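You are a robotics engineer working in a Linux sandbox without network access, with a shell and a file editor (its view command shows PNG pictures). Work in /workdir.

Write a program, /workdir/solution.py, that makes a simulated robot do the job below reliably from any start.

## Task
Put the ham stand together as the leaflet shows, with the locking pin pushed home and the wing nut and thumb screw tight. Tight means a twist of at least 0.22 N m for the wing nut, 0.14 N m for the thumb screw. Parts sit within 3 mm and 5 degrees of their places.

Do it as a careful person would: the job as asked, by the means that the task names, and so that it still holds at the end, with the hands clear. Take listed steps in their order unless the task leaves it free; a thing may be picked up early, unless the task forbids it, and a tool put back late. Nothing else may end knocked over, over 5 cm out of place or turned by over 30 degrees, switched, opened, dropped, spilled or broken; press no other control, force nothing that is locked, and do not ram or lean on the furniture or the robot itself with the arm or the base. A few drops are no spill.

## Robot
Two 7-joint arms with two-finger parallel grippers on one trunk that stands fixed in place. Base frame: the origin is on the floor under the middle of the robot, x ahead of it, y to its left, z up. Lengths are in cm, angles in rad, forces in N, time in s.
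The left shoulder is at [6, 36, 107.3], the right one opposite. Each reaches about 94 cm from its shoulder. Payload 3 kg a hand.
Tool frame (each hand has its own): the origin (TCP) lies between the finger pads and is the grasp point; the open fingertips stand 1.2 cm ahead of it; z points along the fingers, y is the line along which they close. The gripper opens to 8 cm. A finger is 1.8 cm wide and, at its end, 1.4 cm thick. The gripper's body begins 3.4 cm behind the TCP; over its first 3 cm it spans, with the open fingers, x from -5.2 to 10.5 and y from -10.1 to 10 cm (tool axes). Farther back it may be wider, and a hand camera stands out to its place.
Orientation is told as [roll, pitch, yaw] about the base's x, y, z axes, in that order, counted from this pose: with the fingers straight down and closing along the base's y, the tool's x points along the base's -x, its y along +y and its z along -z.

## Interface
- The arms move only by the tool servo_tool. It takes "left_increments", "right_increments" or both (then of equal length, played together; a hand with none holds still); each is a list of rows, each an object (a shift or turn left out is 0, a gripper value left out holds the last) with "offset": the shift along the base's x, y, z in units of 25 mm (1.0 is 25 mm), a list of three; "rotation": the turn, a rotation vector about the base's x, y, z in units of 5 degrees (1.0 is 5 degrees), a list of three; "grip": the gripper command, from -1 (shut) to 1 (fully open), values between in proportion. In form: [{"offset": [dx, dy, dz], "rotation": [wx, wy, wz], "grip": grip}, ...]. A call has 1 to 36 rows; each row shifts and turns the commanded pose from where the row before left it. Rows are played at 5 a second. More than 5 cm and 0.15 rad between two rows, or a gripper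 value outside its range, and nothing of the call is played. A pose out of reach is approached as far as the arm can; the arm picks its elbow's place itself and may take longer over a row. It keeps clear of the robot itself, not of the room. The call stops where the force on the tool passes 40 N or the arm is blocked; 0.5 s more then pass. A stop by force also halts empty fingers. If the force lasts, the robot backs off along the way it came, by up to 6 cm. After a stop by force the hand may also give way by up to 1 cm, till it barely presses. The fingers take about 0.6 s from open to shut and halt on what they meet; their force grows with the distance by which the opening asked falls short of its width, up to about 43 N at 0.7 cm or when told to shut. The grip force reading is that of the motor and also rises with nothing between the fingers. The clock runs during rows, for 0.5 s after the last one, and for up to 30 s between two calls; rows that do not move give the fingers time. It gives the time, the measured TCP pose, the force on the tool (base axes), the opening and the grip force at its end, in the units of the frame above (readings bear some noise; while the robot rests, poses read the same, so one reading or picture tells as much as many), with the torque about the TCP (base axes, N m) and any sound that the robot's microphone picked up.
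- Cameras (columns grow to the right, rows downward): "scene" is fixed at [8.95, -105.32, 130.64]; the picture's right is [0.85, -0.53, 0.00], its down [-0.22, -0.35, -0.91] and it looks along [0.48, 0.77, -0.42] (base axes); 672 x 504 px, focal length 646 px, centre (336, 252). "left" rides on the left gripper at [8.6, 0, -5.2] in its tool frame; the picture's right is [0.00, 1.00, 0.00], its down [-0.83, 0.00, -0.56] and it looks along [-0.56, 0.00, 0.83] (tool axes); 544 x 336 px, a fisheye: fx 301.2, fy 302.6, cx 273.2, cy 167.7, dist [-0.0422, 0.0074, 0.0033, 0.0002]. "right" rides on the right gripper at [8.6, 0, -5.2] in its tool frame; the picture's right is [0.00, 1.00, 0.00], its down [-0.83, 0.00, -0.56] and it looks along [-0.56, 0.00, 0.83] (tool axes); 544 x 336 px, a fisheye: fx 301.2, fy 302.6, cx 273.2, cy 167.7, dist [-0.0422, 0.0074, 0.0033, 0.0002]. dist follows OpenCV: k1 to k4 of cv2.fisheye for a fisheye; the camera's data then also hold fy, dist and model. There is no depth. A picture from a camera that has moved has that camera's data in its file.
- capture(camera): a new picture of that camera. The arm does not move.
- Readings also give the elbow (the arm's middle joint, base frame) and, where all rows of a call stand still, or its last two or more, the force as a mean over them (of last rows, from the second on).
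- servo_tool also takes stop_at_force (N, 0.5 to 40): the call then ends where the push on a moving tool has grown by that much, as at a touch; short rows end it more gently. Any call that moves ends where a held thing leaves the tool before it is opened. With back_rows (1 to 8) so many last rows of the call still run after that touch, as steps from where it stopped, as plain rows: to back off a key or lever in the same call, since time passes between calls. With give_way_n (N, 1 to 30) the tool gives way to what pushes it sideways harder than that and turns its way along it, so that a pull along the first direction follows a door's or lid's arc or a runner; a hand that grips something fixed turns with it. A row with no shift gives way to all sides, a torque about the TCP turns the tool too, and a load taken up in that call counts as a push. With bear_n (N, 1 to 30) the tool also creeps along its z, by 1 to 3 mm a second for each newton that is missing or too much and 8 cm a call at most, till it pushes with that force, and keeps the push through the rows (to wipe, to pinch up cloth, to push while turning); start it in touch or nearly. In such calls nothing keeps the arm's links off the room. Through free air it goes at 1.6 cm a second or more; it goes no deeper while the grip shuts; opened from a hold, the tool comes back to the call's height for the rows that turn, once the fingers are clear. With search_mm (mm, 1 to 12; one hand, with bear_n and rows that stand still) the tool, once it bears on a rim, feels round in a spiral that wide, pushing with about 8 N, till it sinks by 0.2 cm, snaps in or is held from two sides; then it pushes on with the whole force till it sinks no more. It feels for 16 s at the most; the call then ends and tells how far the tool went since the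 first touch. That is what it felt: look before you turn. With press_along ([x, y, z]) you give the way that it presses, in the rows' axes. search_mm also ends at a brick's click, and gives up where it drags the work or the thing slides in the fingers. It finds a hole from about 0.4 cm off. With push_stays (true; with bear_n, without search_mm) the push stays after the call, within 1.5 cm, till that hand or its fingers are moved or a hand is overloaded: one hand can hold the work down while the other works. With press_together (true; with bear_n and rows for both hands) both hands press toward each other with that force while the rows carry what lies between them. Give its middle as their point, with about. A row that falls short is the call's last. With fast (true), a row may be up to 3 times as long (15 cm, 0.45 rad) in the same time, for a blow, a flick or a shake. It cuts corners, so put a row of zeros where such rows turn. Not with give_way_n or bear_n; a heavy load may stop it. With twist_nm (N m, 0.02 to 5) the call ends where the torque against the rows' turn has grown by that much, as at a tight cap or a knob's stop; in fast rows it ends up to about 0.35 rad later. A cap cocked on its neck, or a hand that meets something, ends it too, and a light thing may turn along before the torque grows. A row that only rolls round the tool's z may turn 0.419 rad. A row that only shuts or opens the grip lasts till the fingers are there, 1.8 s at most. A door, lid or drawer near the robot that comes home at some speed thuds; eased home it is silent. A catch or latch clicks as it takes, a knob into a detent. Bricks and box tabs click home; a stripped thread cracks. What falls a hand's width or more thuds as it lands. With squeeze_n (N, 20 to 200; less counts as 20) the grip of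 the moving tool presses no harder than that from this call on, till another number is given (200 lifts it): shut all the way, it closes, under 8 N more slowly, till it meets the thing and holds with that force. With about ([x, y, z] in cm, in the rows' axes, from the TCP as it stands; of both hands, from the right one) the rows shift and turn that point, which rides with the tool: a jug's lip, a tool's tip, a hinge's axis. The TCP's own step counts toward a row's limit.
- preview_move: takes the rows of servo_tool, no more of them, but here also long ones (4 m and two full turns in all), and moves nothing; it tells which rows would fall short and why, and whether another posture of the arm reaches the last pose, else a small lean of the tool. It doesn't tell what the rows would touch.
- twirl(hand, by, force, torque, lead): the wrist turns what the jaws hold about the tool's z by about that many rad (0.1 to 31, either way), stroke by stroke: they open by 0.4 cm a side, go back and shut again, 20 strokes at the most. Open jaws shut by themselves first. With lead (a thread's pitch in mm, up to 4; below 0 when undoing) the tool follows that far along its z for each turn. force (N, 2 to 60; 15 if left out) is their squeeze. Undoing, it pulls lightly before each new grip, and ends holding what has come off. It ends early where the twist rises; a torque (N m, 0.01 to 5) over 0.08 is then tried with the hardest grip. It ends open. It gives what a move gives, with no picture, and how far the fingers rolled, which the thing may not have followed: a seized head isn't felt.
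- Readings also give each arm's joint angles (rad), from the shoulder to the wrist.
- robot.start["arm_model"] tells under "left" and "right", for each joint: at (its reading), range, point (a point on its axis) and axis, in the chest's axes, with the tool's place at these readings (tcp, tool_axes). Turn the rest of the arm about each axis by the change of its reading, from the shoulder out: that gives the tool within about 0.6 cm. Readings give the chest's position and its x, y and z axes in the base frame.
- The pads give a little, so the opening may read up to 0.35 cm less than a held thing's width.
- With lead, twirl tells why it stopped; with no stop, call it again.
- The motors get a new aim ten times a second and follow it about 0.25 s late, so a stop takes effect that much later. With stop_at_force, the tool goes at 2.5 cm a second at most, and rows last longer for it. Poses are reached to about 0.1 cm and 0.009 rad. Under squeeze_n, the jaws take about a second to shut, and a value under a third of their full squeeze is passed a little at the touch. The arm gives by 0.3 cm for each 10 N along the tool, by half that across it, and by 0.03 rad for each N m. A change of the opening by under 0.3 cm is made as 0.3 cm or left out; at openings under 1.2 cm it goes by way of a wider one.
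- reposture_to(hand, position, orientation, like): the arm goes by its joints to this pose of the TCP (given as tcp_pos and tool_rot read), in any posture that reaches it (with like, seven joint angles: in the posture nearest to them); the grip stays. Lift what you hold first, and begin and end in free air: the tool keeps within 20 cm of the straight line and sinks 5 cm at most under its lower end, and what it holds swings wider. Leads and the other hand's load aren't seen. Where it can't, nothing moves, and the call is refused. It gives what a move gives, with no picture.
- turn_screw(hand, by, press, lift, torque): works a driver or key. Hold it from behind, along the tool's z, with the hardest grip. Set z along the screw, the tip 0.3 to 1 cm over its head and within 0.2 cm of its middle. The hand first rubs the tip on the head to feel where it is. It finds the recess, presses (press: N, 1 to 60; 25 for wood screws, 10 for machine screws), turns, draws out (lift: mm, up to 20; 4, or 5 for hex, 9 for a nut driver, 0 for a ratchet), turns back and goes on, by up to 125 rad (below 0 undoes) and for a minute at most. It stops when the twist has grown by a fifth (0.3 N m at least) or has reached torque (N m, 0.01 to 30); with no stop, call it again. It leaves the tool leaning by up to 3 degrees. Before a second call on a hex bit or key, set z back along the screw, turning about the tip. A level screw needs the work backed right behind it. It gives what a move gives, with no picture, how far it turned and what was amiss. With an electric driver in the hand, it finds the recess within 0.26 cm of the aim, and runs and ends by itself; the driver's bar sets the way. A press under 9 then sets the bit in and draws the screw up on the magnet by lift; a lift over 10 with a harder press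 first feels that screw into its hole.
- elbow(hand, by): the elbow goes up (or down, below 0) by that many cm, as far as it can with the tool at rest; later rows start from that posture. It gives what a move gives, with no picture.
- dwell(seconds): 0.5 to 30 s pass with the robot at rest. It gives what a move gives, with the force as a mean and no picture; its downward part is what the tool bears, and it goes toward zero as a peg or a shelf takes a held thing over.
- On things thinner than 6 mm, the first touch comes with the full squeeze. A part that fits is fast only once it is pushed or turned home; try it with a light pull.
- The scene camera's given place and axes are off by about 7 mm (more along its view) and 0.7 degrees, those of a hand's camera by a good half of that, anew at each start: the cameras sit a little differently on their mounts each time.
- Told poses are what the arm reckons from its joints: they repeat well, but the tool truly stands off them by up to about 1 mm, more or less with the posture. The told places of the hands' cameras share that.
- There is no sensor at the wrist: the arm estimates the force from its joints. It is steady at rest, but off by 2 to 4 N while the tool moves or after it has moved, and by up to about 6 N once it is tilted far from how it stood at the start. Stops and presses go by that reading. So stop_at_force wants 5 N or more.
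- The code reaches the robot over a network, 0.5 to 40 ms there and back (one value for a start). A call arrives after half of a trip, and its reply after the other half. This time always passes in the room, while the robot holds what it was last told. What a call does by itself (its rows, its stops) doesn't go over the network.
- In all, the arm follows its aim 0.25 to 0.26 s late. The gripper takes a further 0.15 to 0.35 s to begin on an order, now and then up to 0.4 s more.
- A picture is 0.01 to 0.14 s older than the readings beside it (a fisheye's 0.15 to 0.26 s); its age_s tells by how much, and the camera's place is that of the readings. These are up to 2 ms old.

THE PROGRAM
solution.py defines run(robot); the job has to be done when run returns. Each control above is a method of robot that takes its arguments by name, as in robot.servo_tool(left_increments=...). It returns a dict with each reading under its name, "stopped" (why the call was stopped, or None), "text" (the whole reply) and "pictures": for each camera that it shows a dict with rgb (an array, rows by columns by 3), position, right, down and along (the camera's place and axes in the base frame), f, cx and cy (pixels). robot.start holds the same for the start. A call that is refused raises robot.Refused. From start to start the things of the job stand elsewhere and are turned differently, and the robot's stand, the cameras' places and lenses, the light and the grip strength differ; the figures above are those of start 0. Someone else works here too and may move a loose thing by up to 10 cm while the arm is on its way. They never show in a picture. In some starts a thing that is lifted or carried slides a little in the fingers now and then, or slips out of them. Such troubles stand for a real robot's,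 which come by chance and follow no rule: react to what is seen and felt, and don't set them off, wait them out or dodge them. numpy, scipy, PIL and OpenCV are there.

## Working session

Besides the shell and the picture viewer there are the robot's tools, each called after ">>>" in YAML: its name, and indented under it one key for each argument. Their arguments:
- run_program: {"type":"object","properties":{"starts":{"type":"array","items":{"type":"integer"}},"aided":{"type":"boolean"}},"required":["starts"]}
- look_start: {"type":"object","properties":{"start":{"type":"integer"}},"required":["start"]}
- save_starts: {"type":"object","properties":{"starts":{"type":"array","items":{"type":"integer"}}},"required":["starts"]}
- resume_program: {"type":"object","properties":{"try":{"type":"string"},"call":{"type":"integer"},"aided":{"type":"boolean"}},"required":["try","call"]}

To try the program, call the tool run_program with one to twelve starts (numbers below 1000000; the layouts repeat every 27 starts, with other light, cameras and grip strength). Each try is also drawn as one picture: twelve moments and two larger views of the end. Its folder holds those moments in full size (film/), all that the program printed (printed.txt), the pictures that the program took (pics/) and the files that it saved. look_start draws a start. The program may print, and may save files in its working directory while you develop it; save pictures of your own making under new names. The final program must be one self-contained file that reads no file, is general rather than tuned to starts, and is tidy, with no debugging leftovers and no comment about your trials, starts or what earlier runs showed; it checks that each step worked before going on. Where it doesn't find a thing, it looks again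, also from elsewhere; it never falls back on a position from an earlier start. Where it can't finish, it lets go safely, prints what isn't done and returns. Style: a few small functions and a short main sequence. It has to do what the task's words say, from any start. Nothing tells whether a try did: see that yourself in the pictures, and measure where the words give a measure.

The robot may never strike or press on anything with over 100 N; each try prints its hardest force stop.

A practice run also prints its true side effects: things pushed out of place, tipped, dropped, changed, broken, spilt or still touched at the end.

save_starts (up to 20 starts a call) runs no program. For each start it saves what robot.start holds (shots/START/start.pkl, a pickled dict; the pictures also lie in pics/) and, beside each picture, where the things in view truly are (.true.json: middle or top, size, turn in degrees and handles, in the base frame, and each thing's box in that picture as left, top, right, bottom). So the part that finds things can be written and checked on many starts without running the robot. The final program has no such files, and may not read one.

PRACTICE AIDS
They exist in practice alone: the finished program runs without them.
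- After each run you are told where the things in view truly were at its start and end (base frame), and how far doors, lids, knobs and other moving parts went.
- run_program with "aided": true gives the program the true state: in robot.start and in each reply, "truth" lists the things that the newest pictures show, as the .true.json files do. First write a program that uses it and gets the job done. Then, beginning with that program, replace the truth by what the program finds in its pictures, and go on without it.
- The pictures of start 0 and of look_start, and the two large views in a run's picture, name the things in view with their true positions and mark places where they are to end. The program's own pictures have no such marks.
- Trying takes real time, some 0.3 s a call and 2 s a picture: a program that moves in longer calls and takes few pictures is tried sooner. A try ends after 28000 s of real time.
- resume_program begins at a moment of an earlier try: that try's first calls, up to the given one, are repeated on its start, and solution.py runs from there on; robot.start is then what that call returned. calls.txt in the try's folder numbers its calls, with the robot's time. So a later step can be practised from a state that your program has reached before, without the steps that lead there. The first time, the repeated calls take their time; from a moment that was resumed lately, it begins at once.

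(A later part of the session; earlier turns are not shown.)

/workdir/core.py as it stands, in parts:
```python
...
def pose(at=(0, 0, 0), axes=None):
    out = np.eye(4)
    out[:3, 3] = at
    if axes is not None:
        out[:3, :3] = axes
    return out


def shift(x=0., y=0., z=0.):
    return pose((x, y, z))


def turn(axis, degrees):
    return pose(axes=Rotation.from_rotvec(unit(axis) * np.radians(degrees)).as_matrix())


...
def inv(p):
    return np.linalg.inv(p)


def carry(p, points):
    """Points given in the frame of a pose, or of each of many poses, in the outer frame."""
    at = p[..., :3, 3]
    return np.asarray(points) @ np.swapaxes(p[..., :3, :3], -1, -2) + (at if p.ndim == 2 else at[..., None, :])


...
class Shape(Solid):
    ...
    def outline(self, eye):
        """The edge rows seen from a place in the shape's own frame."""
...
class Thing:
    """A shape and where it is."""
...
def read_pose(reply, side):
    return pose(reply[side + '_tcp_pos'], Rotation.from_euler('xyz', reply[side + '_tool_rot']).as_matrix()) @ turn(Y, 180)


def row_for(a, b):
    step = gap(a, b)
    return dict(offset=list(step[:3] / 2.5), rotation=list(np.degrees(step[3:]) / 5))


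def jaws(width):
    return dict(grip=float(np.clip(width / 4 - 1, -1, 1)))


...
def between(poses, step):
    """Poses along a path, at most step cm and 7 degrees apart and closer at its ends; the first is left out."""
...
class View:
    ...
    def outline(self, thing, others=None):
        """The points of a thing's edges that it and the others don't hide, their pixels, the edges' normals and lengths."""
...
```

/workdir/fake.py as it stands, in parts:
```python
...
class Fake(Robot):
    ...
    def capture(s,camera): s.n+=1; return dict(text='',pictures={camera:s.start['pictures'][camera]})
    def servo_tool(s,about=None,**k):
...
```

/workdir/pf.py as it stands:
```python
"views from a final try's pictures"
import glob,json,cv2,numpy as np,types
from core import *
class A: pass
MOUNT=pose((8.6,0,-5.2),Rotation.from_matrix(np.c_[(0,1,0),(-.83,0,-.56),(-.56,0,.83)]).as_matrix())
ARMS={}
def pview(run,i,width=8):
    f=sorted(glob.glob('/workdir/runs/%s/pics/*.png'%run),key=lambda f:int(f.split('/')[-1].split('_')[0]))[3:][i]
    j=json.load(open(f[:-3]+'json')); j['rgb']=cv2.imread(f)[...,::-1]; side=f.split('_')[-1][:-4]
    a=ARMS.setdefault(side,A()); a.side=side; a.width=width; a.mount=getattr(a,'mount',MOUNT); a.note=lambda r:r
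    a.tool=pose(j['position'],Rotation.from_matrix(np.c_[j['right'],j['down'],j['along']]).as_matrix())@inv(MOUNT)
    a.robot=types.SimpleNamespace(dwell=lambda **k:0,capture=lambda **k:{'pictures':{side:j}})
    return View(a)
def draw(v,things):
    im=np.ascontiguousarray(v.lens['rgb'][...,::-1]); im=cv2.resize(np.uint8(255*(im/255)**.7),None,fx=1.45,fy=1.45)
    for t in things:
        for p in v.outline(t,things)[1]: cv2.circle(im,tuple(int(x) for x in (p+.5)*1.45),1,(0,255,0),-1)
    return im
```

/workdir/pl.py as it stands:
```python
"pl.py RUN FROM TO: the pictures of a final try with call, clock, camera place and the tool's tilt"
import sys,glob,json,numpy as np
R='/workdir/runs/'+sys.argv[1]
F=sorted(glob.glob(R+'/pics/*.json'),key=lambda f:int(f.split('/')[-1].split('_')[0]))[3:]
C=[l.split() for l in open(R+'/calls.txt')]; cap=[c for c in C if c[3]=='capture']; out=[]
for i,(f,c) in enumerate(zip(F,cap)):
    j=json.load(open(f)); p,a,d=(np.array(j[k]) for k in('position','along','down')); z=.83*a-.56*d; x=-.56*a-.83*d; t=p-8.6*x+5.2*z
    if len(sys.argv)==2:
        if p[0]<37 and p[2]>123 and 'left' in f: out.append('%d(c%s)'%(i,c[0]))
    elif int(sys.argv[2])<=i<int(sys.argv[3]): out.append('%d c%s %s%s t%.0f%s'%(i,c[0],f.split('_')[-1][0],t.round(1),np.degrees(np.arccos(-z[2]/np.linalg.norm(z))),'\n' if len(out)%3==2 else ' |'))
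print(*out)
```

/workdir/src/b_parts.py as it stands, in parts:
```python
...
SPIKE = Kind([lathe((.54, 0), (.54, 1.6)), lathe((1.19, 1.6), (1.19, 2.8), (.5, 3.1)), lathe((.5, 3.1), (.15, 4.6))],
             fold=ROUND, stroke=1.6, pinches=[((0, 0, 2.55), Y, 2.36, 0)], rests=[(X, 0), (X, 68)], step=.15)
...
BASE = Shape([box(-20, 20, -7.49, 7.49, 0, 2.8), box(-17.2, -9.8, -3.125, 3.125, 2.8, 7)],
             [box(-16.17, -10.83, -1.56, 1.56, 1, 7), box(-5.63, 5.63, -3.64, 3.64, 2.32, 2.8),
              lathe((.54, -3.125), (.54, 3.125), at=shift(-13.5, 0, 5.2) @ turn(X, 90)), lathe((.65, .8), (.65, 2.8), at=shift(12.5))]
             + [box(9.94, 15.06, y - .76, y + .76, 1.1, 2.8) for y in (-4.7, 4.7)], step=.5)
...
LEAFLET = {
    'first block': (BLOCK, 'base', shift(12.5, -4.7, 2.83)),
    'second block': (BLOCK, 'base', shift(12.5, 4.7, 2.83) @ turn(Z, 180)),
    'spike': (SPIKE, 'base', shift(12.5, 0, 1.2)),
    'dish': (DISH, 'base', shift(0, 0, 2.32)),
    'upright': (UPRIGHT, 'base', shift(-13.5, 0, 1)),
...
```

View /tmp/a.png

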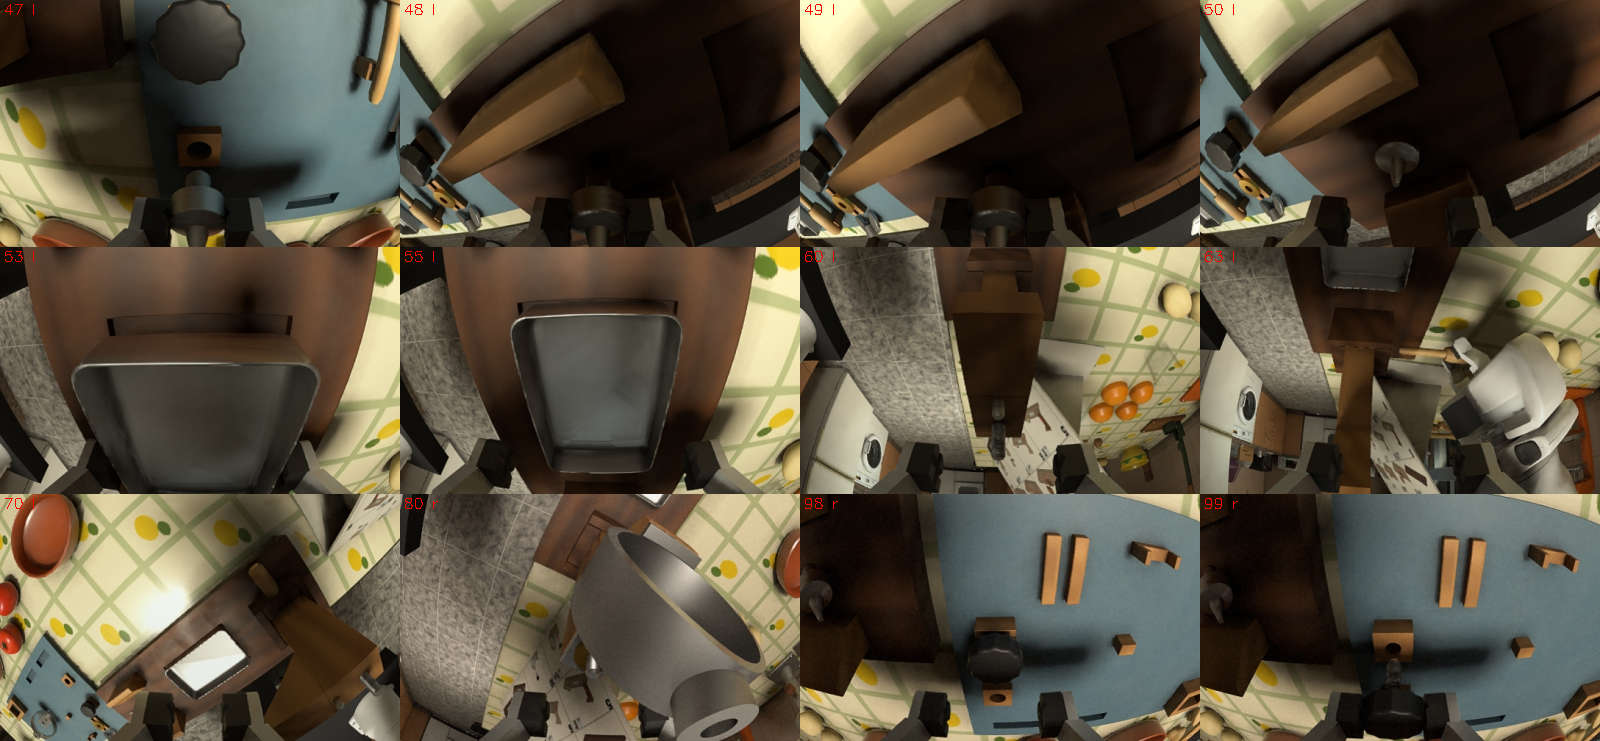

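```bash
cd /workdir; python - <<'E'
from pf import *
run='053_start382'; P=np.array([57.2,.8,83.5]); ims=[]
for i in range(50,115):
    v=pview(run,i); c=carry(inv(v.camera),P)
    if c[2]<3: continue
    j=v.lens; K=np.array([[j['f'],0,j['cx']],[0,j['fy'],j['cy']],[0,0,1]])
    u=cv2.fisheye.projectPoints(c.reshape(1,1,3),np.zeros(3),np.zeros(3),K,np.array(j['dist']))[0].ravel()
    if not(0<u[0]<544 and 0<u[1]<336): continue
    r=int(300*4.5/np.linalg.norm(c)); im=cv2.copyMakeBorder(np.ascontiguousarray(j['rgb'][...,::-1]),200,200,200,200,0)
    x,y=(u+200).astype(int); im=cv2.resize(np.uint8(255*(im[y-r:y+r,x-r:x+r]/255)**.6),(200,200),interpolation=cv2.INTER_CUBIC); cv2.putText(im,str(i),(3,14),0,.5,(0,0,255),1); ims.append(im)
ims+=[ims[0]*0]*(-len(ims)%8); cv2.imwrite('/tmp/a.png',np.vstack([np.hstack(ims[k:k+8]) for k in range(0,len(ims),8)]))
E
sed -n 663,712p runs/053_start382/calls.txt | tr '\n' ';'
```

```text
663 1318.4 s capture;664 1319.5 s servo_tool;665 1320.2 s servo_tool;666 1321.0 s servo_tool;667 1321.7 s servo_tool;668 1323.1 s servo_tool;669 1325.2 s servo_tool;670 1341.9 s servo_tool;671 1343.2 s servo_tool;672 1344.3 s servo_tool;673 1352.7 s servo_tool;674 1354.0 s servo_tool;675 1355.0 s dwell;676 1355.0 s capture;677 1356.3 s servo_tool;678 1357.3 s dwell;679 1357.3 s capture;680 1358.3 s servo_tool;681 1359.0 s servo_tool;682 1359.8 s servo_tool;683 1360.5 s servo_tool;684 1361.2 s servo_tool;685 1361.9 s servo_tool;686 1365.2 s servo_tool;687 1366.5 s servo_tool;688 1368.0 s servo_tool;689 1369.0 s dwell;690 1369.0 s capture;691 1370.5 s servo_tool;692 1372.3 s servo_tool;693 1380.3 s servo_tool;694 1381.4 s servo_tool;695 1385.0 s servo_tool;696 1388.4 s servo_tool;697 1389.4 s dwell;698 1389.4 s capture;699 1390.5 s dwell;700 1390.5 s capture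;701 1400.8 s servo_tool;702 1404.6 s servo_tool;703 1405.6 s dwell;704 1405.6 s capture;705 1410.8 s servo_tool;706 1411.8 s dwell;707 1411.8 s capture;708 1415.7 s servo_tool;709 1416.7 s dwell;710 1416.7 s capture;711 1422.5 s servo_tool;712 1423.5 s dwell;
```

View /tmp/a.png

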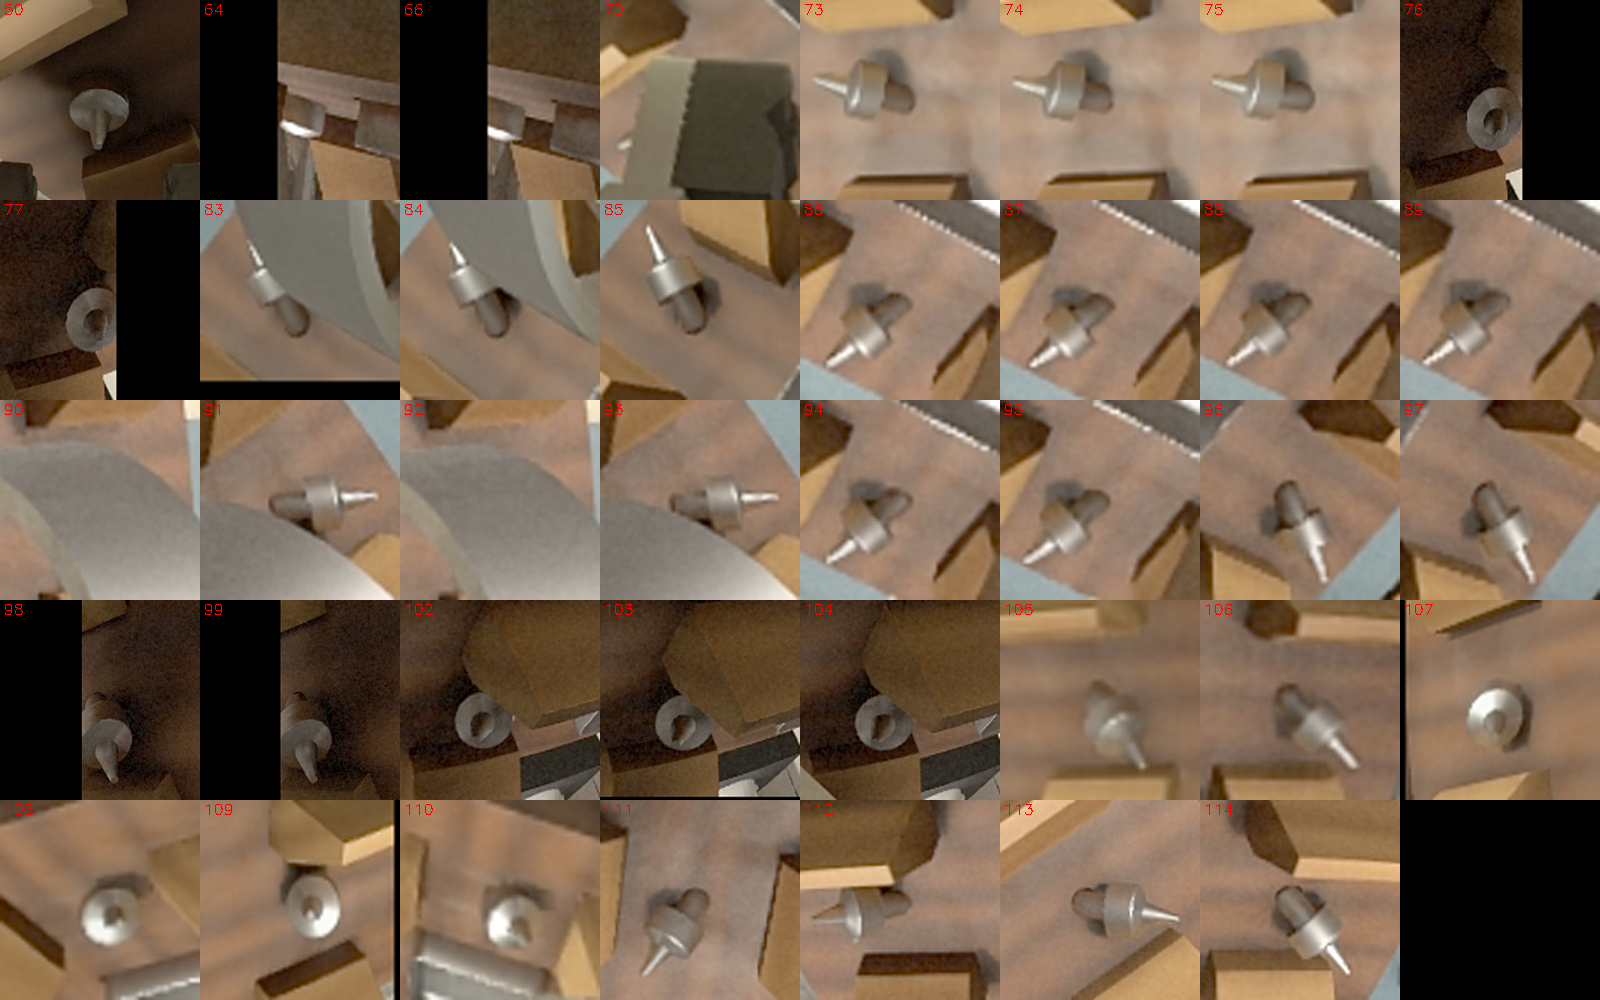

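```bash
cd /workdir; sed -n 200,221p runs/053_start382/calls.txt | tr '\n' ';'; echo; python pl.py 053_start382 45 51; grep -n "SPIKE" -A3 src/b_parts.py | head -24; python - <<'E'
from pf import *
run='053_start382'; ims=[]
base=Thing('base',BASE,shift(57.25,-11.7,80)@turn(Z,90.3))
for i in (49,50,143,144):
    v=pview(run,i,3.2 if i in(50,144) else 2.3); sp=Thing('spike',SPIKE,base.pose@LEAFLET['spike'][2])
    im=np.ascontiguousarray(v.lens['rgb'][...,::-1]); im=cv2.resize(np.uint8(255*(im/255)**.5),None,fx=3,fy=3,interpolation=cv2.INTER_CUBIC)
    for p in v.outline(sp,[sp,base])[1]: cv2.circle(im,tuple(int(x) for x in (p+.5)*3),1,(0,255,0),-1)
    ims.append(im[450:1008,620:1020])
cv2.imwrite('/tmp/a.png',np.hstack(ims))
E
```

```text
200 433.8 s dwell;201 433.8 s capture;202 442.4 s servo_tool;203 444.3 s servo_tool;204 445.3 s dwell;205 445.3 s capture;206 446.6 s servo_tool;207 447.6 s dwell;208 447.6 s capture;209 448.6 s servo_tool;210 449.3 s servo_tool;211 450.0 s servo_tool;212 452.5 s servo_tool;213 453.9 s servo_tool;214 455.4 s servo_tool;215 456.4 s dwell;216 456.4 s capture;217 458.5 s servo_tool;218 465.5 s servo_tool;219 466.5 s dwell;220 466.6 s capture;221 467.4 s servo_tool;
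45 c189 l[53.7  0.7 89.5] t15 | 46 c193 l[69.6 12.5 87.7] t0 | 47 c201 l[69.5 12.4 87.1] t0
 48 c205 l[57.2  0.8 86.9] t0 | 49 c208 l[57.2  0.6 86.1] t1 | 50 c216 l[57.1  0.6 88.2] t1

88:SPIKE = Kind([lathe((.54, 0), (.54, 1.6)), lathe((1.19, 1.6), (1.19, 2.8), (.5, 3.1)), lathe((.5, 3.1), (.15, 4.6))],
89-             fold=ROUND, stroke=1.6, pinches=[((0, 0, 2.55), Y, 2.36, 0)], rests=[(X, 0), (X, 68)], step=.15)
90-DISH = Kind([np.vstack([tray(5.48, 3.48, .75, 2), tray(5.35, 3.35, .65, 0)])], [np.vstack([tray(5.38, 3.38, .7, 2), tray(5.08, 3.05, .45, .12)])],
91-            fold=2, stroke=.5, pinches=[((0, 0, 1.3), Y, 7, 0), ((3, 0, 1.3), Y, 7, .5), ((-3, 0, 1.3), Y, 7, .5)], step=.3)
--
144:    'spike': (SPIKE, 'base', shift(12.5, 0, 1.2)),
145-    'dish': (DISH, 'base', shift(0, 0, 2.32)),
146-    'upright': (UPRIGHT, 'base', shift(-13.5, 0, 1)),
147-    'pin': (PIN, 'base', shift(-13.5, 2.33, 5.2) @ turn(X, 90)),
```

View /tmp/a.png

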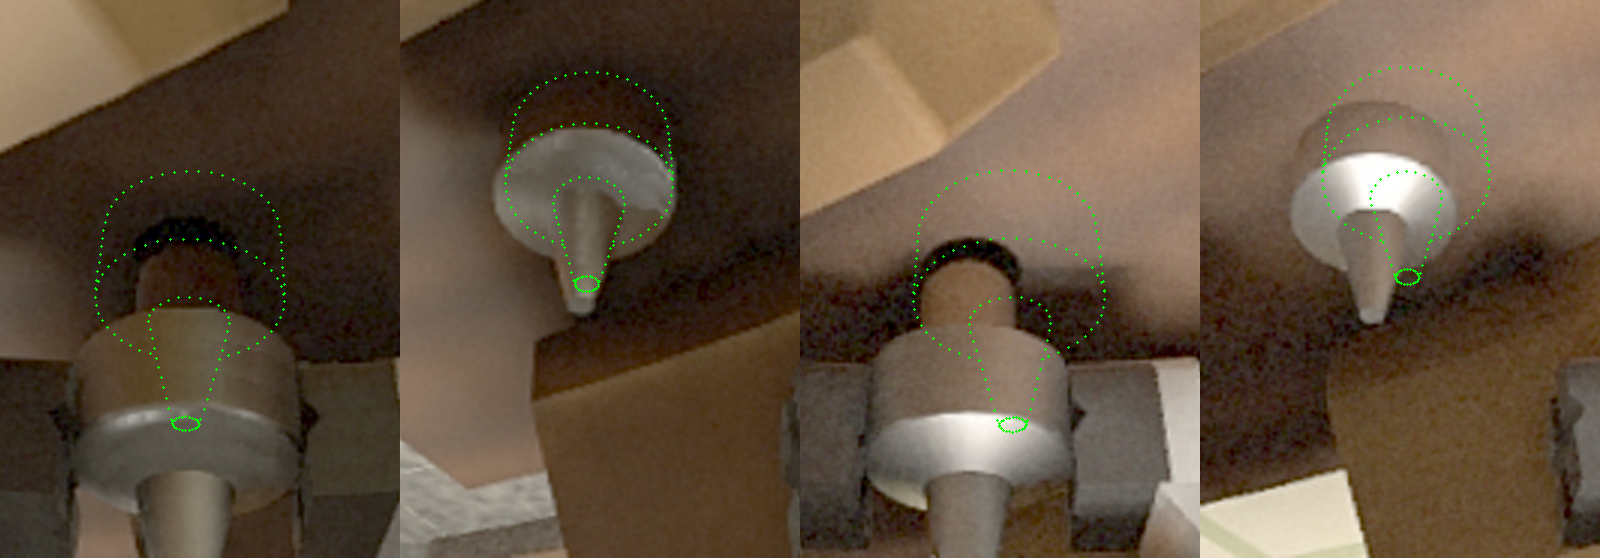

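```bash
cd /workdir; sed -n 296,352p runs/053_start382/calls.txt | awk '{printf "%s %s %s; ",$1,$2,substr($4,1,3)}'; echo; python - <<'E'
from pf import *
run='053_start382'; ims=[]
base=Thing('base',BASE,shift(57.25,-11.7,80)@turn(Z,90.3))
for i,box_ in ((66,(0,0,272,168)),(68,(0,0,544,336)),(69,(0,0,544,336)),(70,(0,168,272,336))):
    v=pview(run,i,2); sp=Thing('spike',SPIKE,base.pose@LEAFLET['spike'][2]); x0,y0,x1,y1=box_; k=800/(x1-x0)
    im=np.ascontiguousarray(v.lens['rgb'][...,::-1])[y0:y1,x0:x1]; im=cv2.resize(np.uint8(255*(im/255)**.6),(800,494),interpolation=cv2.INTER_CUBIC)
    for p in v.outline(sp,[sp])[1][::3]: cv2.circle(im,tuple(int(x) for x in (p+.5-(x0,y0))*k),1,(0,255,0),-1)
    cv2.putText(im,str(i),(3,14),0,.5,(0,0,255),1); ims.append(im)
cv2.imwrite('/tmp/a.png',np.vstack([np.hstack(ims[:2]),np.hstack(ims[2:])]))
E
```

```text
296 589.1 ser; 297 591.9 ser; 298 599.0 ser; 299 600.0 dwe; 300 600.0 cap; 301 601.1 dwe; 302 601.1 cap; 303 602.1 dwe; 304 602.1 cap; 305 603.5 ser; 306 604.5 dwe; 307 604.5 cap; 308 605.5 dwe; 309 605.5 cap; 310 606.7 ser; 311 608.0 ser; 312 609.9 ser; 313 620.3 ser; 314 623.6 ser; 315 625.3 ser; 316 627.0 ser; 317 628.7 ser; 318 630.4 ser; 319 632.1 ser; 320 633.8 ser; 321 635.5 ser; 322 637.2 ser; 323 638.9 ser; 324 640.6 ser; 325 642.3 ser; 326 644.0 ser; 327 645.8 ser; 328 647.5 ser; 329 649.2 ser; 330 650.9 ser; 331 652.0 ser; 332 653.7 ser; 333 655.4 ser; 334 657.0 ser; 335 658.0 dwe; 336 658.0 cap; 337 666.7 ser; 338 668.4 ser; 339 678.5 ser; 340 681.0 ser; 341 682.0 dwe; 342 682.0 cap; 343 687.0 ser; 344 688.0 dwe; 345 688.0 cap; 346 690.0 ser; 347 697.8 ser; 348 698.5 ser; 349 699.5 dwe; 350 699.5 cap; 351 700.4 ser; 352 701.5 ser; 
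```

View /tmp/a.png

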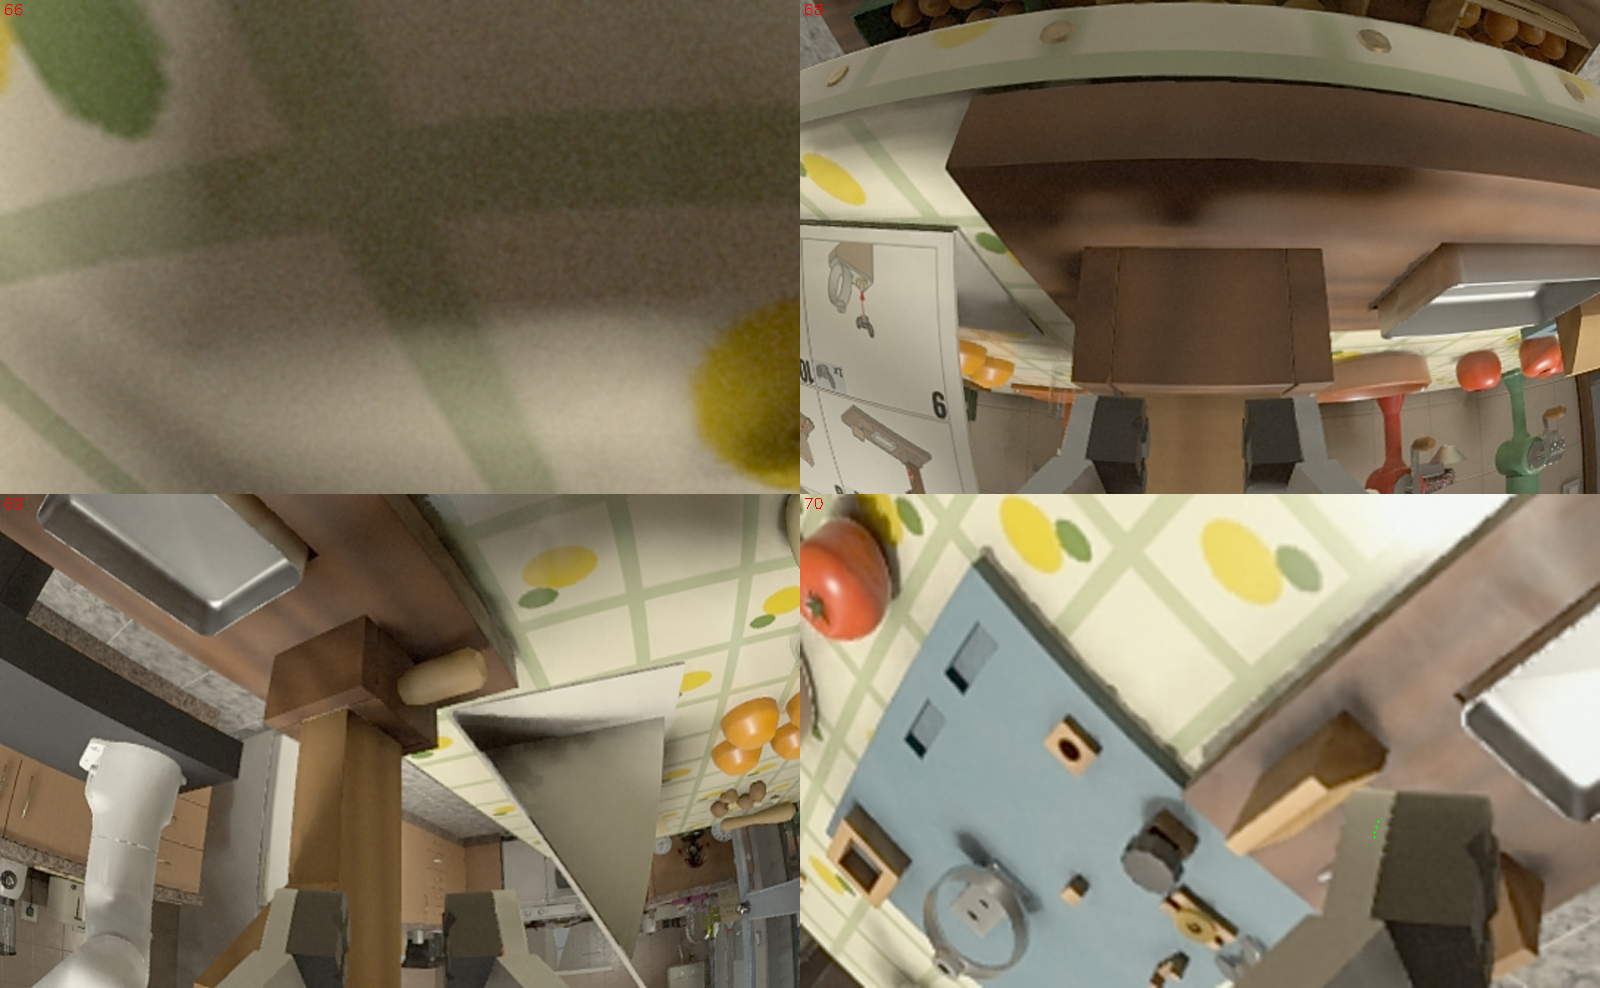

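```bash
cd /workdir; python - <<'E'
from pf import *
run='053_start382'; ims=[]
base=Thing('base',BASE,shift(57.25,-11.7,80)@turn(Z,90.3))
for i,box_ in ((64,(0,168,200,336)),(66,(0,168,200,336))):
    v=pview(run,i,2); sp=Thing('spike',SPIKE,base.pose@LEAFLET['spike'][2]); x0,y0,x1,y1=box_; k=600/(x1-x0)
    im=np.ascontiguousarray(v.lens['rgb'][...,::-1])[y0:y1,x0:x1]; im=cv2.resize(np.uint8(255*(im/255)**.6),(600,504),interpolation=cv2.INTER_CUBIC)
    for p in v.outline(sp,[sp,base])[1][::2]: cv2.circle(im,tuple(int(x) for x in (p+.5-(x0,y0))*k),1,(0,255,0),-1)
    cv2.putText(im,str(i),(3,14),0,.5,(0,0,255),1); ims.append(im)
cv2.imwrite('/tmp/a.png',np.hstack(ims))
E
```

```text
(no output)
```

View /tmp/a.png

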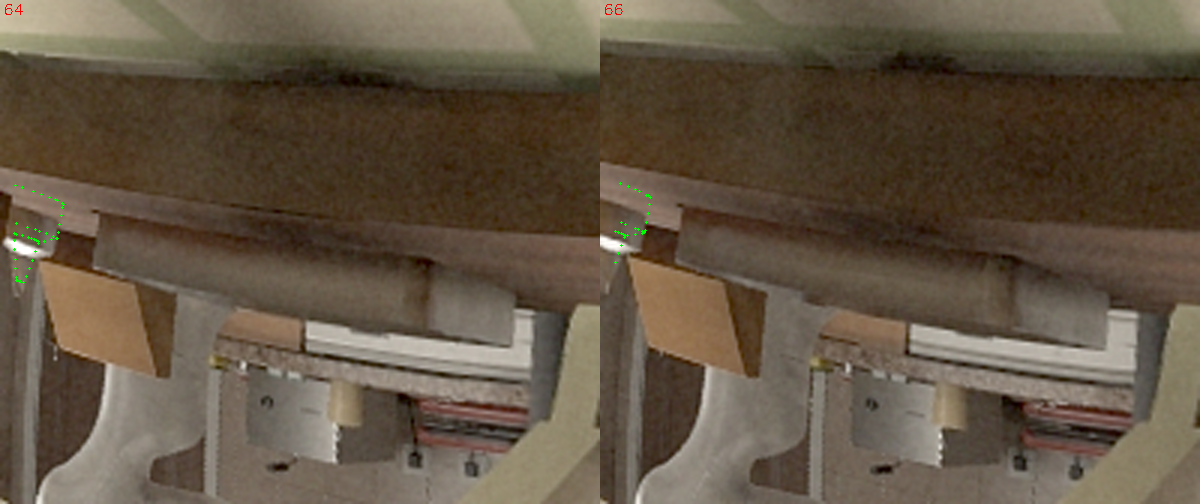

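```bash
cd /workdir; cat > sol_peek.py <<'E'
def run(robot):
    s=robot.start
    print({k:v for k,v in s.items() if any(w in k for w in('clock','tcp','force','width','rot'))})
    for cam in ('scene','left','right'):
        r=robot.capture(camera=cam)
        print(cam,[(t['name'][:9],t['centre'],t.get('yaw')) for t in r.get('truth') or [] if any(w in t['name'] for w in('spike','base','pin','drip'))])
E
cp sol_peek.py solution.py
```

```text
(no output)
```

>>> resume_program:
  try: "053_start382"
  call: 330
  aided: true

```text
start 382: the program ran to its end; ended at 651 s after 3 calls; force stops 0; side effects: ham base is still touched; ham pin is still touched; picture: runs/054_start382/film.png
truly, at the start (base frame, cm): ham stand base middle [60.0, -12.5, 83.5], turned 91.0 degrees; upright arm middle [75.0, 37.1, 92.4], turned -90.0 degrees; locking pin middle [60.6, 22.0, 83.2], turned -90.0 degrees; cradle block middle [76.4, 22.5, 83.6], turned -90.0 degrees; cradle block middle [76.4, 14.5, 83.6], turned -90.0 degrees; steel spike middle [69.5, 12.5, 82.9], turned -90.0 degrees; drip dish middle [58.7, 37.5, 82.4], turned -90.0 degrees; hoof collar middle [67.0, 31.5, 85.3], turned -90.0 degrees; brass washer middle [58.5, 16.2, 82.4], turned -90.0 degrees; wing nut middle [54.9, 16.8, 82.1], turned 94.0 degrees; thumb screw middle [63.0, 12.5, 82.5], turned -90.0 degrees; ham stand parts board middle [66.5, 27.0, 81.7], turned -90.0 degrees; coffee pot middle [64.0, 58.0, 90.0], turned -40.0 degrees
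truly, at the end (base frame, cm): ham stand base middle [56.8, -11.9, 83.5], turned 90.0 degrees; upright arm middle [56.7, -23.0, 92.1], turned 90.0 degrees; locking pin middle [59.2, -25.4, 85.3], turned 91.0 degrees; cradle block middle [52.3, 0.7, 84.3], turned -90.0 degrees; cradle block middle [61.5, 0.6, 84.3], turned 90.0 degrees; steel spike middle [57.0, 0.6, 83.5], turned 60.0 degrees; drip dish middle [56.8, -11.9, 83.3], turned -90.0 degrees; hoof collar middle [67.0, 31.5, 85.3], turned -90.0 degrees; thumb screw middle [63.0, 12.5, 82.5], turned -90.0 degrees; ball of churro dough middle [85.8, -24.7, 82.2], turned 180.0 degrees; juice glass middle [90.0, -38.0, 83.3], turned 180.0 degrees; leaflet middle [65.5, -58.0, 93.3], turned -95.0 degrees; small clay dish middle [90.0, -5.0, 81.8], turned 180.0 degrees; orange half middle [85.5, -51.5, 81.8], turned -180.0 degrees; orange half middle [94.0, -51.5, 81.8], turned -180.0 degrees
{'clock': 650.9, 'left_tcp_pos': [52.18, -25.75, 85.85], 'left_tool_rot': [0.002, -0.52, 0.018], 'left_contact_force': [-21.5, -0.2, 2.9], 'left_mean force': [-19.68, -0.19, 2.84], 'left_grip_width': 0.0, 'left_finger_force': 26.8, 'right_tcp_pos': [61.44, -25.34, 85.8], 'right_tool_rot': [-0.009, -0.513, -3.106], 'right_contact_force': [26.8, 1.5, -1.8], 'right_mean force': [26.1, 1.93, -1.98], 'right_grip_width': 1.9, 'right_finger_force': 37.1}
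scene [('ham stand', [56.8, -11.9, 83.5], 90.0), ('locking p', [59.2, -25.4, 85.3], 91.0), ('steel spi', [57.0, 0.6, 83.5], 60.0), ('drip dish', [56.8, -11.9, 83.3], -90.0)]
left [('ham stand', [56.8, -11.9, 83.5], 90.0), ('locking p', [59.2, -25.4, 85.3], 91.0), ('steel spi', [57.0, 0.6, 83.5], 60.0), ('drip dish', [56.8, -11.9, 83.3], -90.0)]
right [('ham stand', [56.8, -11.9, 83.5], 90.0), ('locking p', [59.2, -25.4, 85.3], 91.0), ('steel spi', [57.0, 0.6, 83.5], 60.0), ('drip dish', [56.8, -11.9, 83.3], -90.0)]
```

```bash
cd /workdir; cp keep/final_v5.py solution.py
```

```text
(no output)
```

```bash
cd /workdir; cat > sol_peek.py <<'E'
import sys; sys.path.insert(0,'/workdir')
from core import *
def run(robot):
    S=dict(robot.start)
    def peek(tag,r):
        S.update(r); t=robot.capture(camera='scene').get('truth') or []
        print(tag,r['clock'],r['stopped'],r['left_contact_force'],r['right_contact_force'],r['right_tcp_pos'],[(x['name'][:5],x['centre']) for x in t if any(w in x['name'] for w in('spike','base','pin'))])
    def back(h):
        T=read_pose(S,h); P=between([T,T@shift(z=-3.5)],1)
        return robot.servo_tool(**{h+'_increments':[row_for(a,b) for a,b in zip([T]+P,P)]})
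    peek('open right',robot.servo_tool(right_increments=[jaws(4),{}]))
    peek('back right',back('right'))
    peek('open left',robot.servo_tool(left_increments=[jaws(2.1),{}]))
    peek('back left',back('left'))
E
cp sol_peek.py solution.py
```

```text
(no output)
```

>>> resume_program:
  try: "053_start382"
  call: 330
  aided: true

```text
start 382: the program ran to its end; ended at 657 s after 8 calls; force stops 0; side effects: none; picture: runs/055_start382/film.png
truly, at the start (base frame, cm): ham stand base middle [60.0, -12.5, 83.5], turned 91.0 degrees; upright arm middle [75.0, 37.1, 92.4], turned -90.0 degrees; locking pin middle [60.6, 22.0, 83.2], turned -90.0 degrees; cradle block middle [76.4, 22.5, 83.6], turned -90.0 degrees; cradle block middle [76.4, 14.5, 83.6], turned -90.0 degrees; steel spike middle [69.5, 12.5, 82.9], turned -90.0 degrees; drip dish middle [58.7, 37.5, 82.4], turned -90.0 degrees; hoof collar middle [67.0, 31.5, 85.3], turned -90.0 degrees; brass washer middle [58.5, 16.2, 82.4], turned -90.0 degrees; wing nut middle [54.9, 16.8, 82.1], turned 94.0 degrees; thumb screw middle [63.0, 12.5, 82.5], turned -90.0 degrees; ham stand parts board middle [66.5, 27.0, 81.7], turned -90.0 degrees; coffee pot middle [64.0, 58.0, 90.0], turned -40.0 degrees
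truly, at the end (base frame, cm): ham stand base middle [57.0, -11.4, 83.5], turned 92.0 degrees; upright arm middle [57.3, -22.5, 92.0], turned 92.0 degrees; locking pin middle [59.9, -24.8, 85.2], turned 93.0 degrees; cradle block middle [52.1, 1.0, 84.3], turned -88.0 degrees; cradle block middle [61.3, 1.3, 84.3], turned 92.0 degrees; steel spike middle [56.7, 1.1, 83.5], turned 62.0 degrees; drip dish middle [57.1, -11.4, 83.3], turned -88.0 degrees; hoof collar middle [67.0, 31.5, 85.3], turned -90.0 degrees; thumb screw middle [63.0, 12.5, 82.5], turned -90.0 degrees; ball of churro dough middle [85.8, -24.7, 82.2], turned 180.0 degrees; juice glass middle [90.0, -38.0, 83.3], turned 180.0 degrees; leaflet middle [65.5, -58.0, 93.3], turned -95.0 degrees; small clay dish middle [90.0, -5.0, 81.8], turned 180.0 degrees; orange half middle [85.5, -51.5, 81.8], turned -180.0 degrees; orange half middle [94.0, -51.5, 81.8], turned -180.0 degrees
open right 652.2 None [-17.7, -0.7, 3.0] [22.7, -5.2, -1.0] [61.4, -25.59, 85.84] [('ham s', [56.8, -11.5, 83.5]), ('locki', [59.4, -24.9, 85.2]), ('steel', [56.7, 1.0, 83.5])]
back right 653.7 None [-5.9, -1.1, 1.2] [-0.2, 0.8, 0.6] [62.32, -25.08, 88.69] [('ham s', [57.0, -11.4, 83.5]), ('locki', [59.9, -24.8, 85.2]), ('steel', [56.7, 1.1, 83.5])]
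open left 655.5 None [0.2, -0.8, 1.3] [-0.2, 0.8, 0.7] [62.33, -25.09, 88.71] [('ham s', [57.0, -11.4, 83.5]), ('locki', [59.9, -24.8, 85.2]), ('steel', [56.7, 1.1, 83.5])]
back left 657.0 None [-1.5, -0.6, 1.4] [-0.2, 0.7, 0.7] [62.33, -25.09, 88.7] [('ham s', [57.0, -11.4, 83.5]), ('locki', [59.9, -24.8, 85.2]), ('steel', [56.7, 1.1, 83.5])]
```

```bash
cd /workdir; cp keep/final_v5.py solution.py
```

```text
(no output)
```

```bash
cd /workdir; cat > sol_peek.py <<'E'
def run(robot):
    print({k:v for k,v in robot.start.items() if any(w in k for w in('clock','tcp','width'))})
    robot.capture(camera='scene')
E
cp sol_peek.py solution.py
```

```text
(no output)
```

>>> resume_program:
  try: "053_start382"
  call: 336
  aided: true

```text
start 382: the program ran to its end; ended at 658 s after 1 calls; force stops 0; side effects: none; picture: runs/056_start382/film.png
truly, at the start (base frame, cm): ham stand base middle [60.0, -12.5, 83.5], turned 91.0 degrees; upright arm middle [75.0, 37.1, 92.4], turned -90.0 degrees; locking pin middle [60.6, 22.0, 83.2], turned -90.0 degrees; cradle block middle [76.4, 22.5, 83.6], turned -90.0 degrees; cradle block middle [76.4, 14.5, 83.6], turned -90.0 degrees; steel spike middle [69.5, 12.5, 82.9], turned -90.0 degrees; drip dish middle [58.7, 37.5, 82.4], turned -90.0 degrees; hoof collar middle [67.0, 31.5, 85.3], turned -90.0 degrees; brass washer middle [58.5, 16.2, 82.4], turned -90.0 degrees; wing nut middle [54.9, 16.8, 82.1], turned 94.0 degrees; thumb screw middle [63.0, 12.5, 82.5], turned -90.0 degrees; ham stand parts board middle [66.5, 27.0, 81.7], turned -90.0 degrees; coffee pot middle [64.0, 58.0, 90.0], turned -40.0 degrees
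truly, at the end (base frame, cm): ham stand base middle [57.2, -11.6, 83.5], turned 91.0 degrees; upright arm middle [57.4, -22.8, 92.0], turned 91.0 degrees; locking pin middle [59.9, -25.1, 85.2], turned 92.0 degrees; cradle block middle [52.5, 0.8, 84.3], turned -89.0 degrees; cradle block middle [61.6, 0.9, 84.3], turned 91.0 degrees; steel spike middle [57.8, 2.1, 84.1], turned 75.0 degrees; drip dish middle [57.2, -11.7, 83.3], turned -89.0 degrees; hoof collar middle [67.0, 31.5, 85.3], turned -90.0 degrees; thumb screw middle [63.0, 12.5, 82.5], turned -90.0 degrees; ball of churro dough middle [85.8, -24.7, 82.2], turned 180.0 degrees; juice glass middle [90.0, -38.0, 83.3], turned 180.0 degrees; leaflet middle [65.5, -58.0, 93.3], turned -95.0 degrees; small clay dish middle [90.0, -5.0, 81.8], turned 180.0 degrees; orange half middle [85.5, -51.5, 81.8], turned -180.0 degrees; orange half middle [94.0, -51.5, 81.8], turned -180.0 degrees
{'clock': 658.0, 'left_tcp_pos': [51.4, -25.44, 88.98], 'left_grip_width': 2.1, 'right_tcp_pos': [62.66, -25.06, 89.38], 'right_grip_width': 2.8}
```

```bash
cd /workdir; cp keep/final_v5.py solution.py
```

```text
(no output)
```

```bash
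cd /workdir; cat > sol_peek.py <<'E'
import sys; sys.path.insert(0,'/workdir')
from core import *
def run(robot):
    S=dict(robot.start)
    def peek(tag,r):
        S.update(r); t=robot.capture(camera='scene').get('truth') or []
        print(tag,r['clock'],r['stopped'],r['left_contact_force'],r['right_contact_force'],r['right_tcp_pos'],r['right_grip_width'],[(x['name'][:5],x['centre']) for x in t if any(w in x['name'] for w in('spike','base','pin'))],[l for l in r['text'].split('\n') if 'sound' in l or 'thud' in l])
    def back(h,d):
        T=read_pose(S,h); P=between([T,T@shift(z=-d)],1)
        return robot.servo_tool(**{h+'_increments':[row_for(a,b) for a,b in zip([T]+P,P)]})
    peek('open right',robot.servo_tool(right_increments=[jaws(2.8),{}]))
    for k in range(8): peek('back right',back('right',.5))
    peek('open left',robot.servo_tool(left_increments=[jaws(2.1),{}]))
    peek('back left',back('left',3.5))
E
cp sol_peek.py solution.py
```

```text
(no output)
```

>>> resume_program:
  try: "053_start382"
  call: 330
  aided: true

```text
start 382: the program ran to its end; ended at 661 s after 22 calls; force stops 0; side effects: none; picture: runs/057_start382/film.png
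truly, at the start (base frame, cm): ham stand base middle [60.0, -12.5, 83.5], turned 91.0 degrees; upright arm middle [75.0, 37.1, 92.4], turned -90.0 degrees; locking pin middle [60.6, 22.0, 83.2], turned -90.0 degrees; cradle block middle [76.4, 22.5, 83.6], turned -90.0 degrees; cradle block middle [76.4, 14.5, 83.6], turned -90.0 degrees; steel spike middle [69.5, 12.5, 82.9], turned -90.0 degrees; drip dish middle [58.7, 37.5, 82.4], turned -90.0 degrees; hoof collar middle [67.0, 31.5, 85.3], turned -90.0 degrees; brass washer middle [58.5, 16.2, 82.4], turned -90.0 degrees; wing nut middle [54.9, 16.8, 82.1], turned 94.0 degrees; thumb screw middle [63.0, 12.5, 82.5], turned -90.0 degrees; ham stand parts board middle [66.5, 27.0, 81.7], turned -90.0 degrees; coffee pot middle [64.0, 58.0, 90.0], turned -40.0 degrees
truly, at the end (base frame, cm): ham stand base middle [57.0, -11.6, 83.5], turned 91.0 degrees; upright arm middle [57.3, -22.8, 92.0], turned 92.0 degrees; locking pin middle [59.9, -25.0, 85.2], turned 92.0 degrees; cradle block middle [52.1, 0.8, 84.3], turned -89.0 degrees; cradle block middle [61.3, 1.0, 84.3], turned 92.0 degrees; steel spike middle [56.7, 0.9, 83.5], turned 61.0 degrees; drip dish middle [57.1, -11.6, 83.3], turned -88.0 degrees; hoof collar middle [67.0, 31.5, 85.3], turned -90.0 degrees; thumb screw middle [63.0, 12.5, 82.5], turned -90.0 degrees; ball of churro dough middle [85.8, -24.7, 82.2], turned 180.0 degrees; juice glass middle [90.0, -38.0, 83.3], turned 180.0 degrees; leaflet middle [65.5, -58.0, 93.3], turned -95.0 degrees; small clay dish middle [90.0, -5.0, 81.8], turned 180.0 degrees; orange half middle [85.5, -51.5, 81.8], turned -180.0 degrees; orange half middle [94.0, -51.5, 81.8], turned -180.0 degrees
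open right 652.2 None [-19.0, -0.3, 2.8] [21.7, -3.3, -1.2] [61.35, -25.51, 85.81] 2.7 [('ham s', [56.8, -11.8, 83.5]), ('locki', [59.3, -25.3, 85.2]), ('steel', [56.9, 0.7, 83.5])] []
back right 652.9 None [-17.8, -1.0, 2.4] [19.7, -0.3, -9.5] [61.43, -25.41, 85.97] 2.75 [('ham s', [56.8, -11.7, 83.6]), ('locki', [59.4, -25.2, 85.4]), ('steel', [56.8, 0.8, 83.6])] []
back right 653.6 None [-13.3, -0.9, 1.1] [14.5, 0.7, -8.9] [61.55, -25.3, 86.38] 2.77 [('ham s', [56.9, -11.6, 83.9]), ('locki', [59.6, -25.0, 85.8]), ('steel', [56.7, 0.9, 83.9])] []
back right 654.3 None [-11.7, -1.0, 1.1] [12.3, 0.3, -6.1] [61.71, -25.24, 86.87] 2.8 [('ham s', [56.9, -11.6, 83.5]), ('locki', [59.7, -25.0, 85.2]), ('steel', [56.7, 0.9, 83.5])] []
back right 655.1 None [-9.1, -1.3, 1.3] [7.7, 1.1, -4.5] [61.81, -25.19, 87.25] 2.77 [('ham s', [57.0, -11.6, 83.5]), ('locki', [59.8, -25.0, 85.2]), ('steel', [56.7, 0.9, 83.5])] []
back right 655.8 None [-7.7, -0.6, 0.8] [0.5, 1.1, 0.0] [61.8, -25.07, 87.85] 2.8 [('ham s', [57.0, -11.6, 83.5]), ('locki', [59.9, -25.0, 85.2]), ('steel', [56.7, 0.9, 83.5])] []
back right 656.5 None [-7.6, -0.7, 0.9] [-0.1, 1.6, 1.0] [62.16, -25.09, 88.24] 2.8 [('ham s', [57.0, -11.6, 83.5]), ('locki', [59.9, -25.0, 85.2]), ('steel', [56.7, 0.9, 83.5])] []
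back right 657.2 None [-7.9, -0.6, 0.9] [0.2, 1.7, 0.9] [62.37, -25.08, 88.66] 2.8 [('ham s', [57.0, -11.6, 83.5]), ('locki', [59.9, -25.0, 85.2]), ('steel', [56.7, 0.9, 83.5])] []
back right 658.0 None [-7.6, -0.7, 0.8] [-0.1, 1.7, 0.9] [62.62, -25.02, 89.1] 2.8 [('ham s', [57.0, -11.6, 83.5]), ('locki', [59.9, -25.0, 85.2]), ('steel', [56.7, 0.9, 83.5])] []
open left 659.7 None [-0.7, -0.4, 0.9] [-0.1, 1.8, 1.0] [62.64, -25.03, 89.09] 2.8 [('ham s', [57.0, -11.6, 83.5]), ('locki', [59.9, -25.0, 85.2]), ('steel', [56.7, 0.9, 83.5])] []
back left 661.2 None [-0.4, -1.7, 0.1] [-0.1, 1.8, 1.0] [62.65, -25.03, 89.08] 2.8 [('ham s', [57.0, -11.6, 83.5]), ('locki', [59.9, -25.0, 85.2]), ('steel', [56.7, 0.9, 83.5])] []
```

```bash
cd /workdir; cp keep/final_v5.py solution.py; grep -n "^PIN" -A4 src/b_parts.py; grep -n "^BASE" -A5 src/b_parts.py | cut -c1-200
```

```text
100:PIN = Kind([lathe((.3, 0), (.435, .43), (.435, 5.47)), lathe((.8, 5.47), (.99, 6.3), (.99, 9.27), (.69, 9.7))],
101-           fold=ROUND, stroke=5.5, pinches=[((0, 0, 6.8), Y, 1.96, 0), ((0, 0, 8.7), Y, 1.96, 1)], rests=[(X, 90)], plain=True)
102-COLLAR = Kind([box(-4.75, 4.75, -1.5, 1.5, 0, .4), lathe((3.31, -1.1), (3.31, 1.1), at=RING, n=48), lathe((.96, 6.8), (.96, 7.9), at=shift(3.05))],
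103-              [lathe((.455, 0), (.455, .4), at=shift(-2.95)), lathe((.35, 0), (.35, .4), at=shift(-.35)),
104-               lathe((3, -1.1), (3, 1.1), at=RING, n=48), lathe((.43, 6.3), (.43, 7.9), at=shift(3.05))],
122:BASE = Shape([box(-20, 20, -7.49, 7.49, 0, 2.8), box(-17.2, -9.8, -3.125, 3.125, 2.8, 7)],
123-             [box(-16.17, -10.83, -1.56, 1.56, 1, 7), box(-5.63, 5.63, -3.64, 3.64, 2.32, 2.8),
124-              lathe((.54, -3.125), (.54, 3.125), at=shift(-13.5, 0, 5.2) @ turn(X, 90)), lathe((.65, .8), (.65, 2.8), at=shift(12.5))]
125-             + [box(9.94, 15.06, y - .76, y + .76, 1.1, 2.8) for y in (-4.7, 4.7)], step=.5)
126-BOARD = Shape([box(-17.5, 17.5, -12.5, 12.5, 0, 1.4), box(-16.1, -8.7, 5.85, 11.15, 1.4, 3.4),
127-               box(13.35, 15.65, 1.85, 4.15, 1.4, 2.2), box(13.35, 15.65, -4.65, -2.35, 1.4, 2.6),
```

```bash
cd /workdir; python - <<'E'
s=open('sol_peek.py').read()
s=s.replace("    peek('open right'","    peek('ease',robot.servo_tool(right_increments=[{}]*6,bear_n=4,press_along=[-1,0,0]))\n    peek('open right'").replace("for k in range(8): peek('back right',back('right',.5))","for d in (1,3.1): peek('back right',back('right',d))")
open('sol_peek.py','w').write(s)
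E
cp sol_peek.py solution.py
```

```text
(no output)
```

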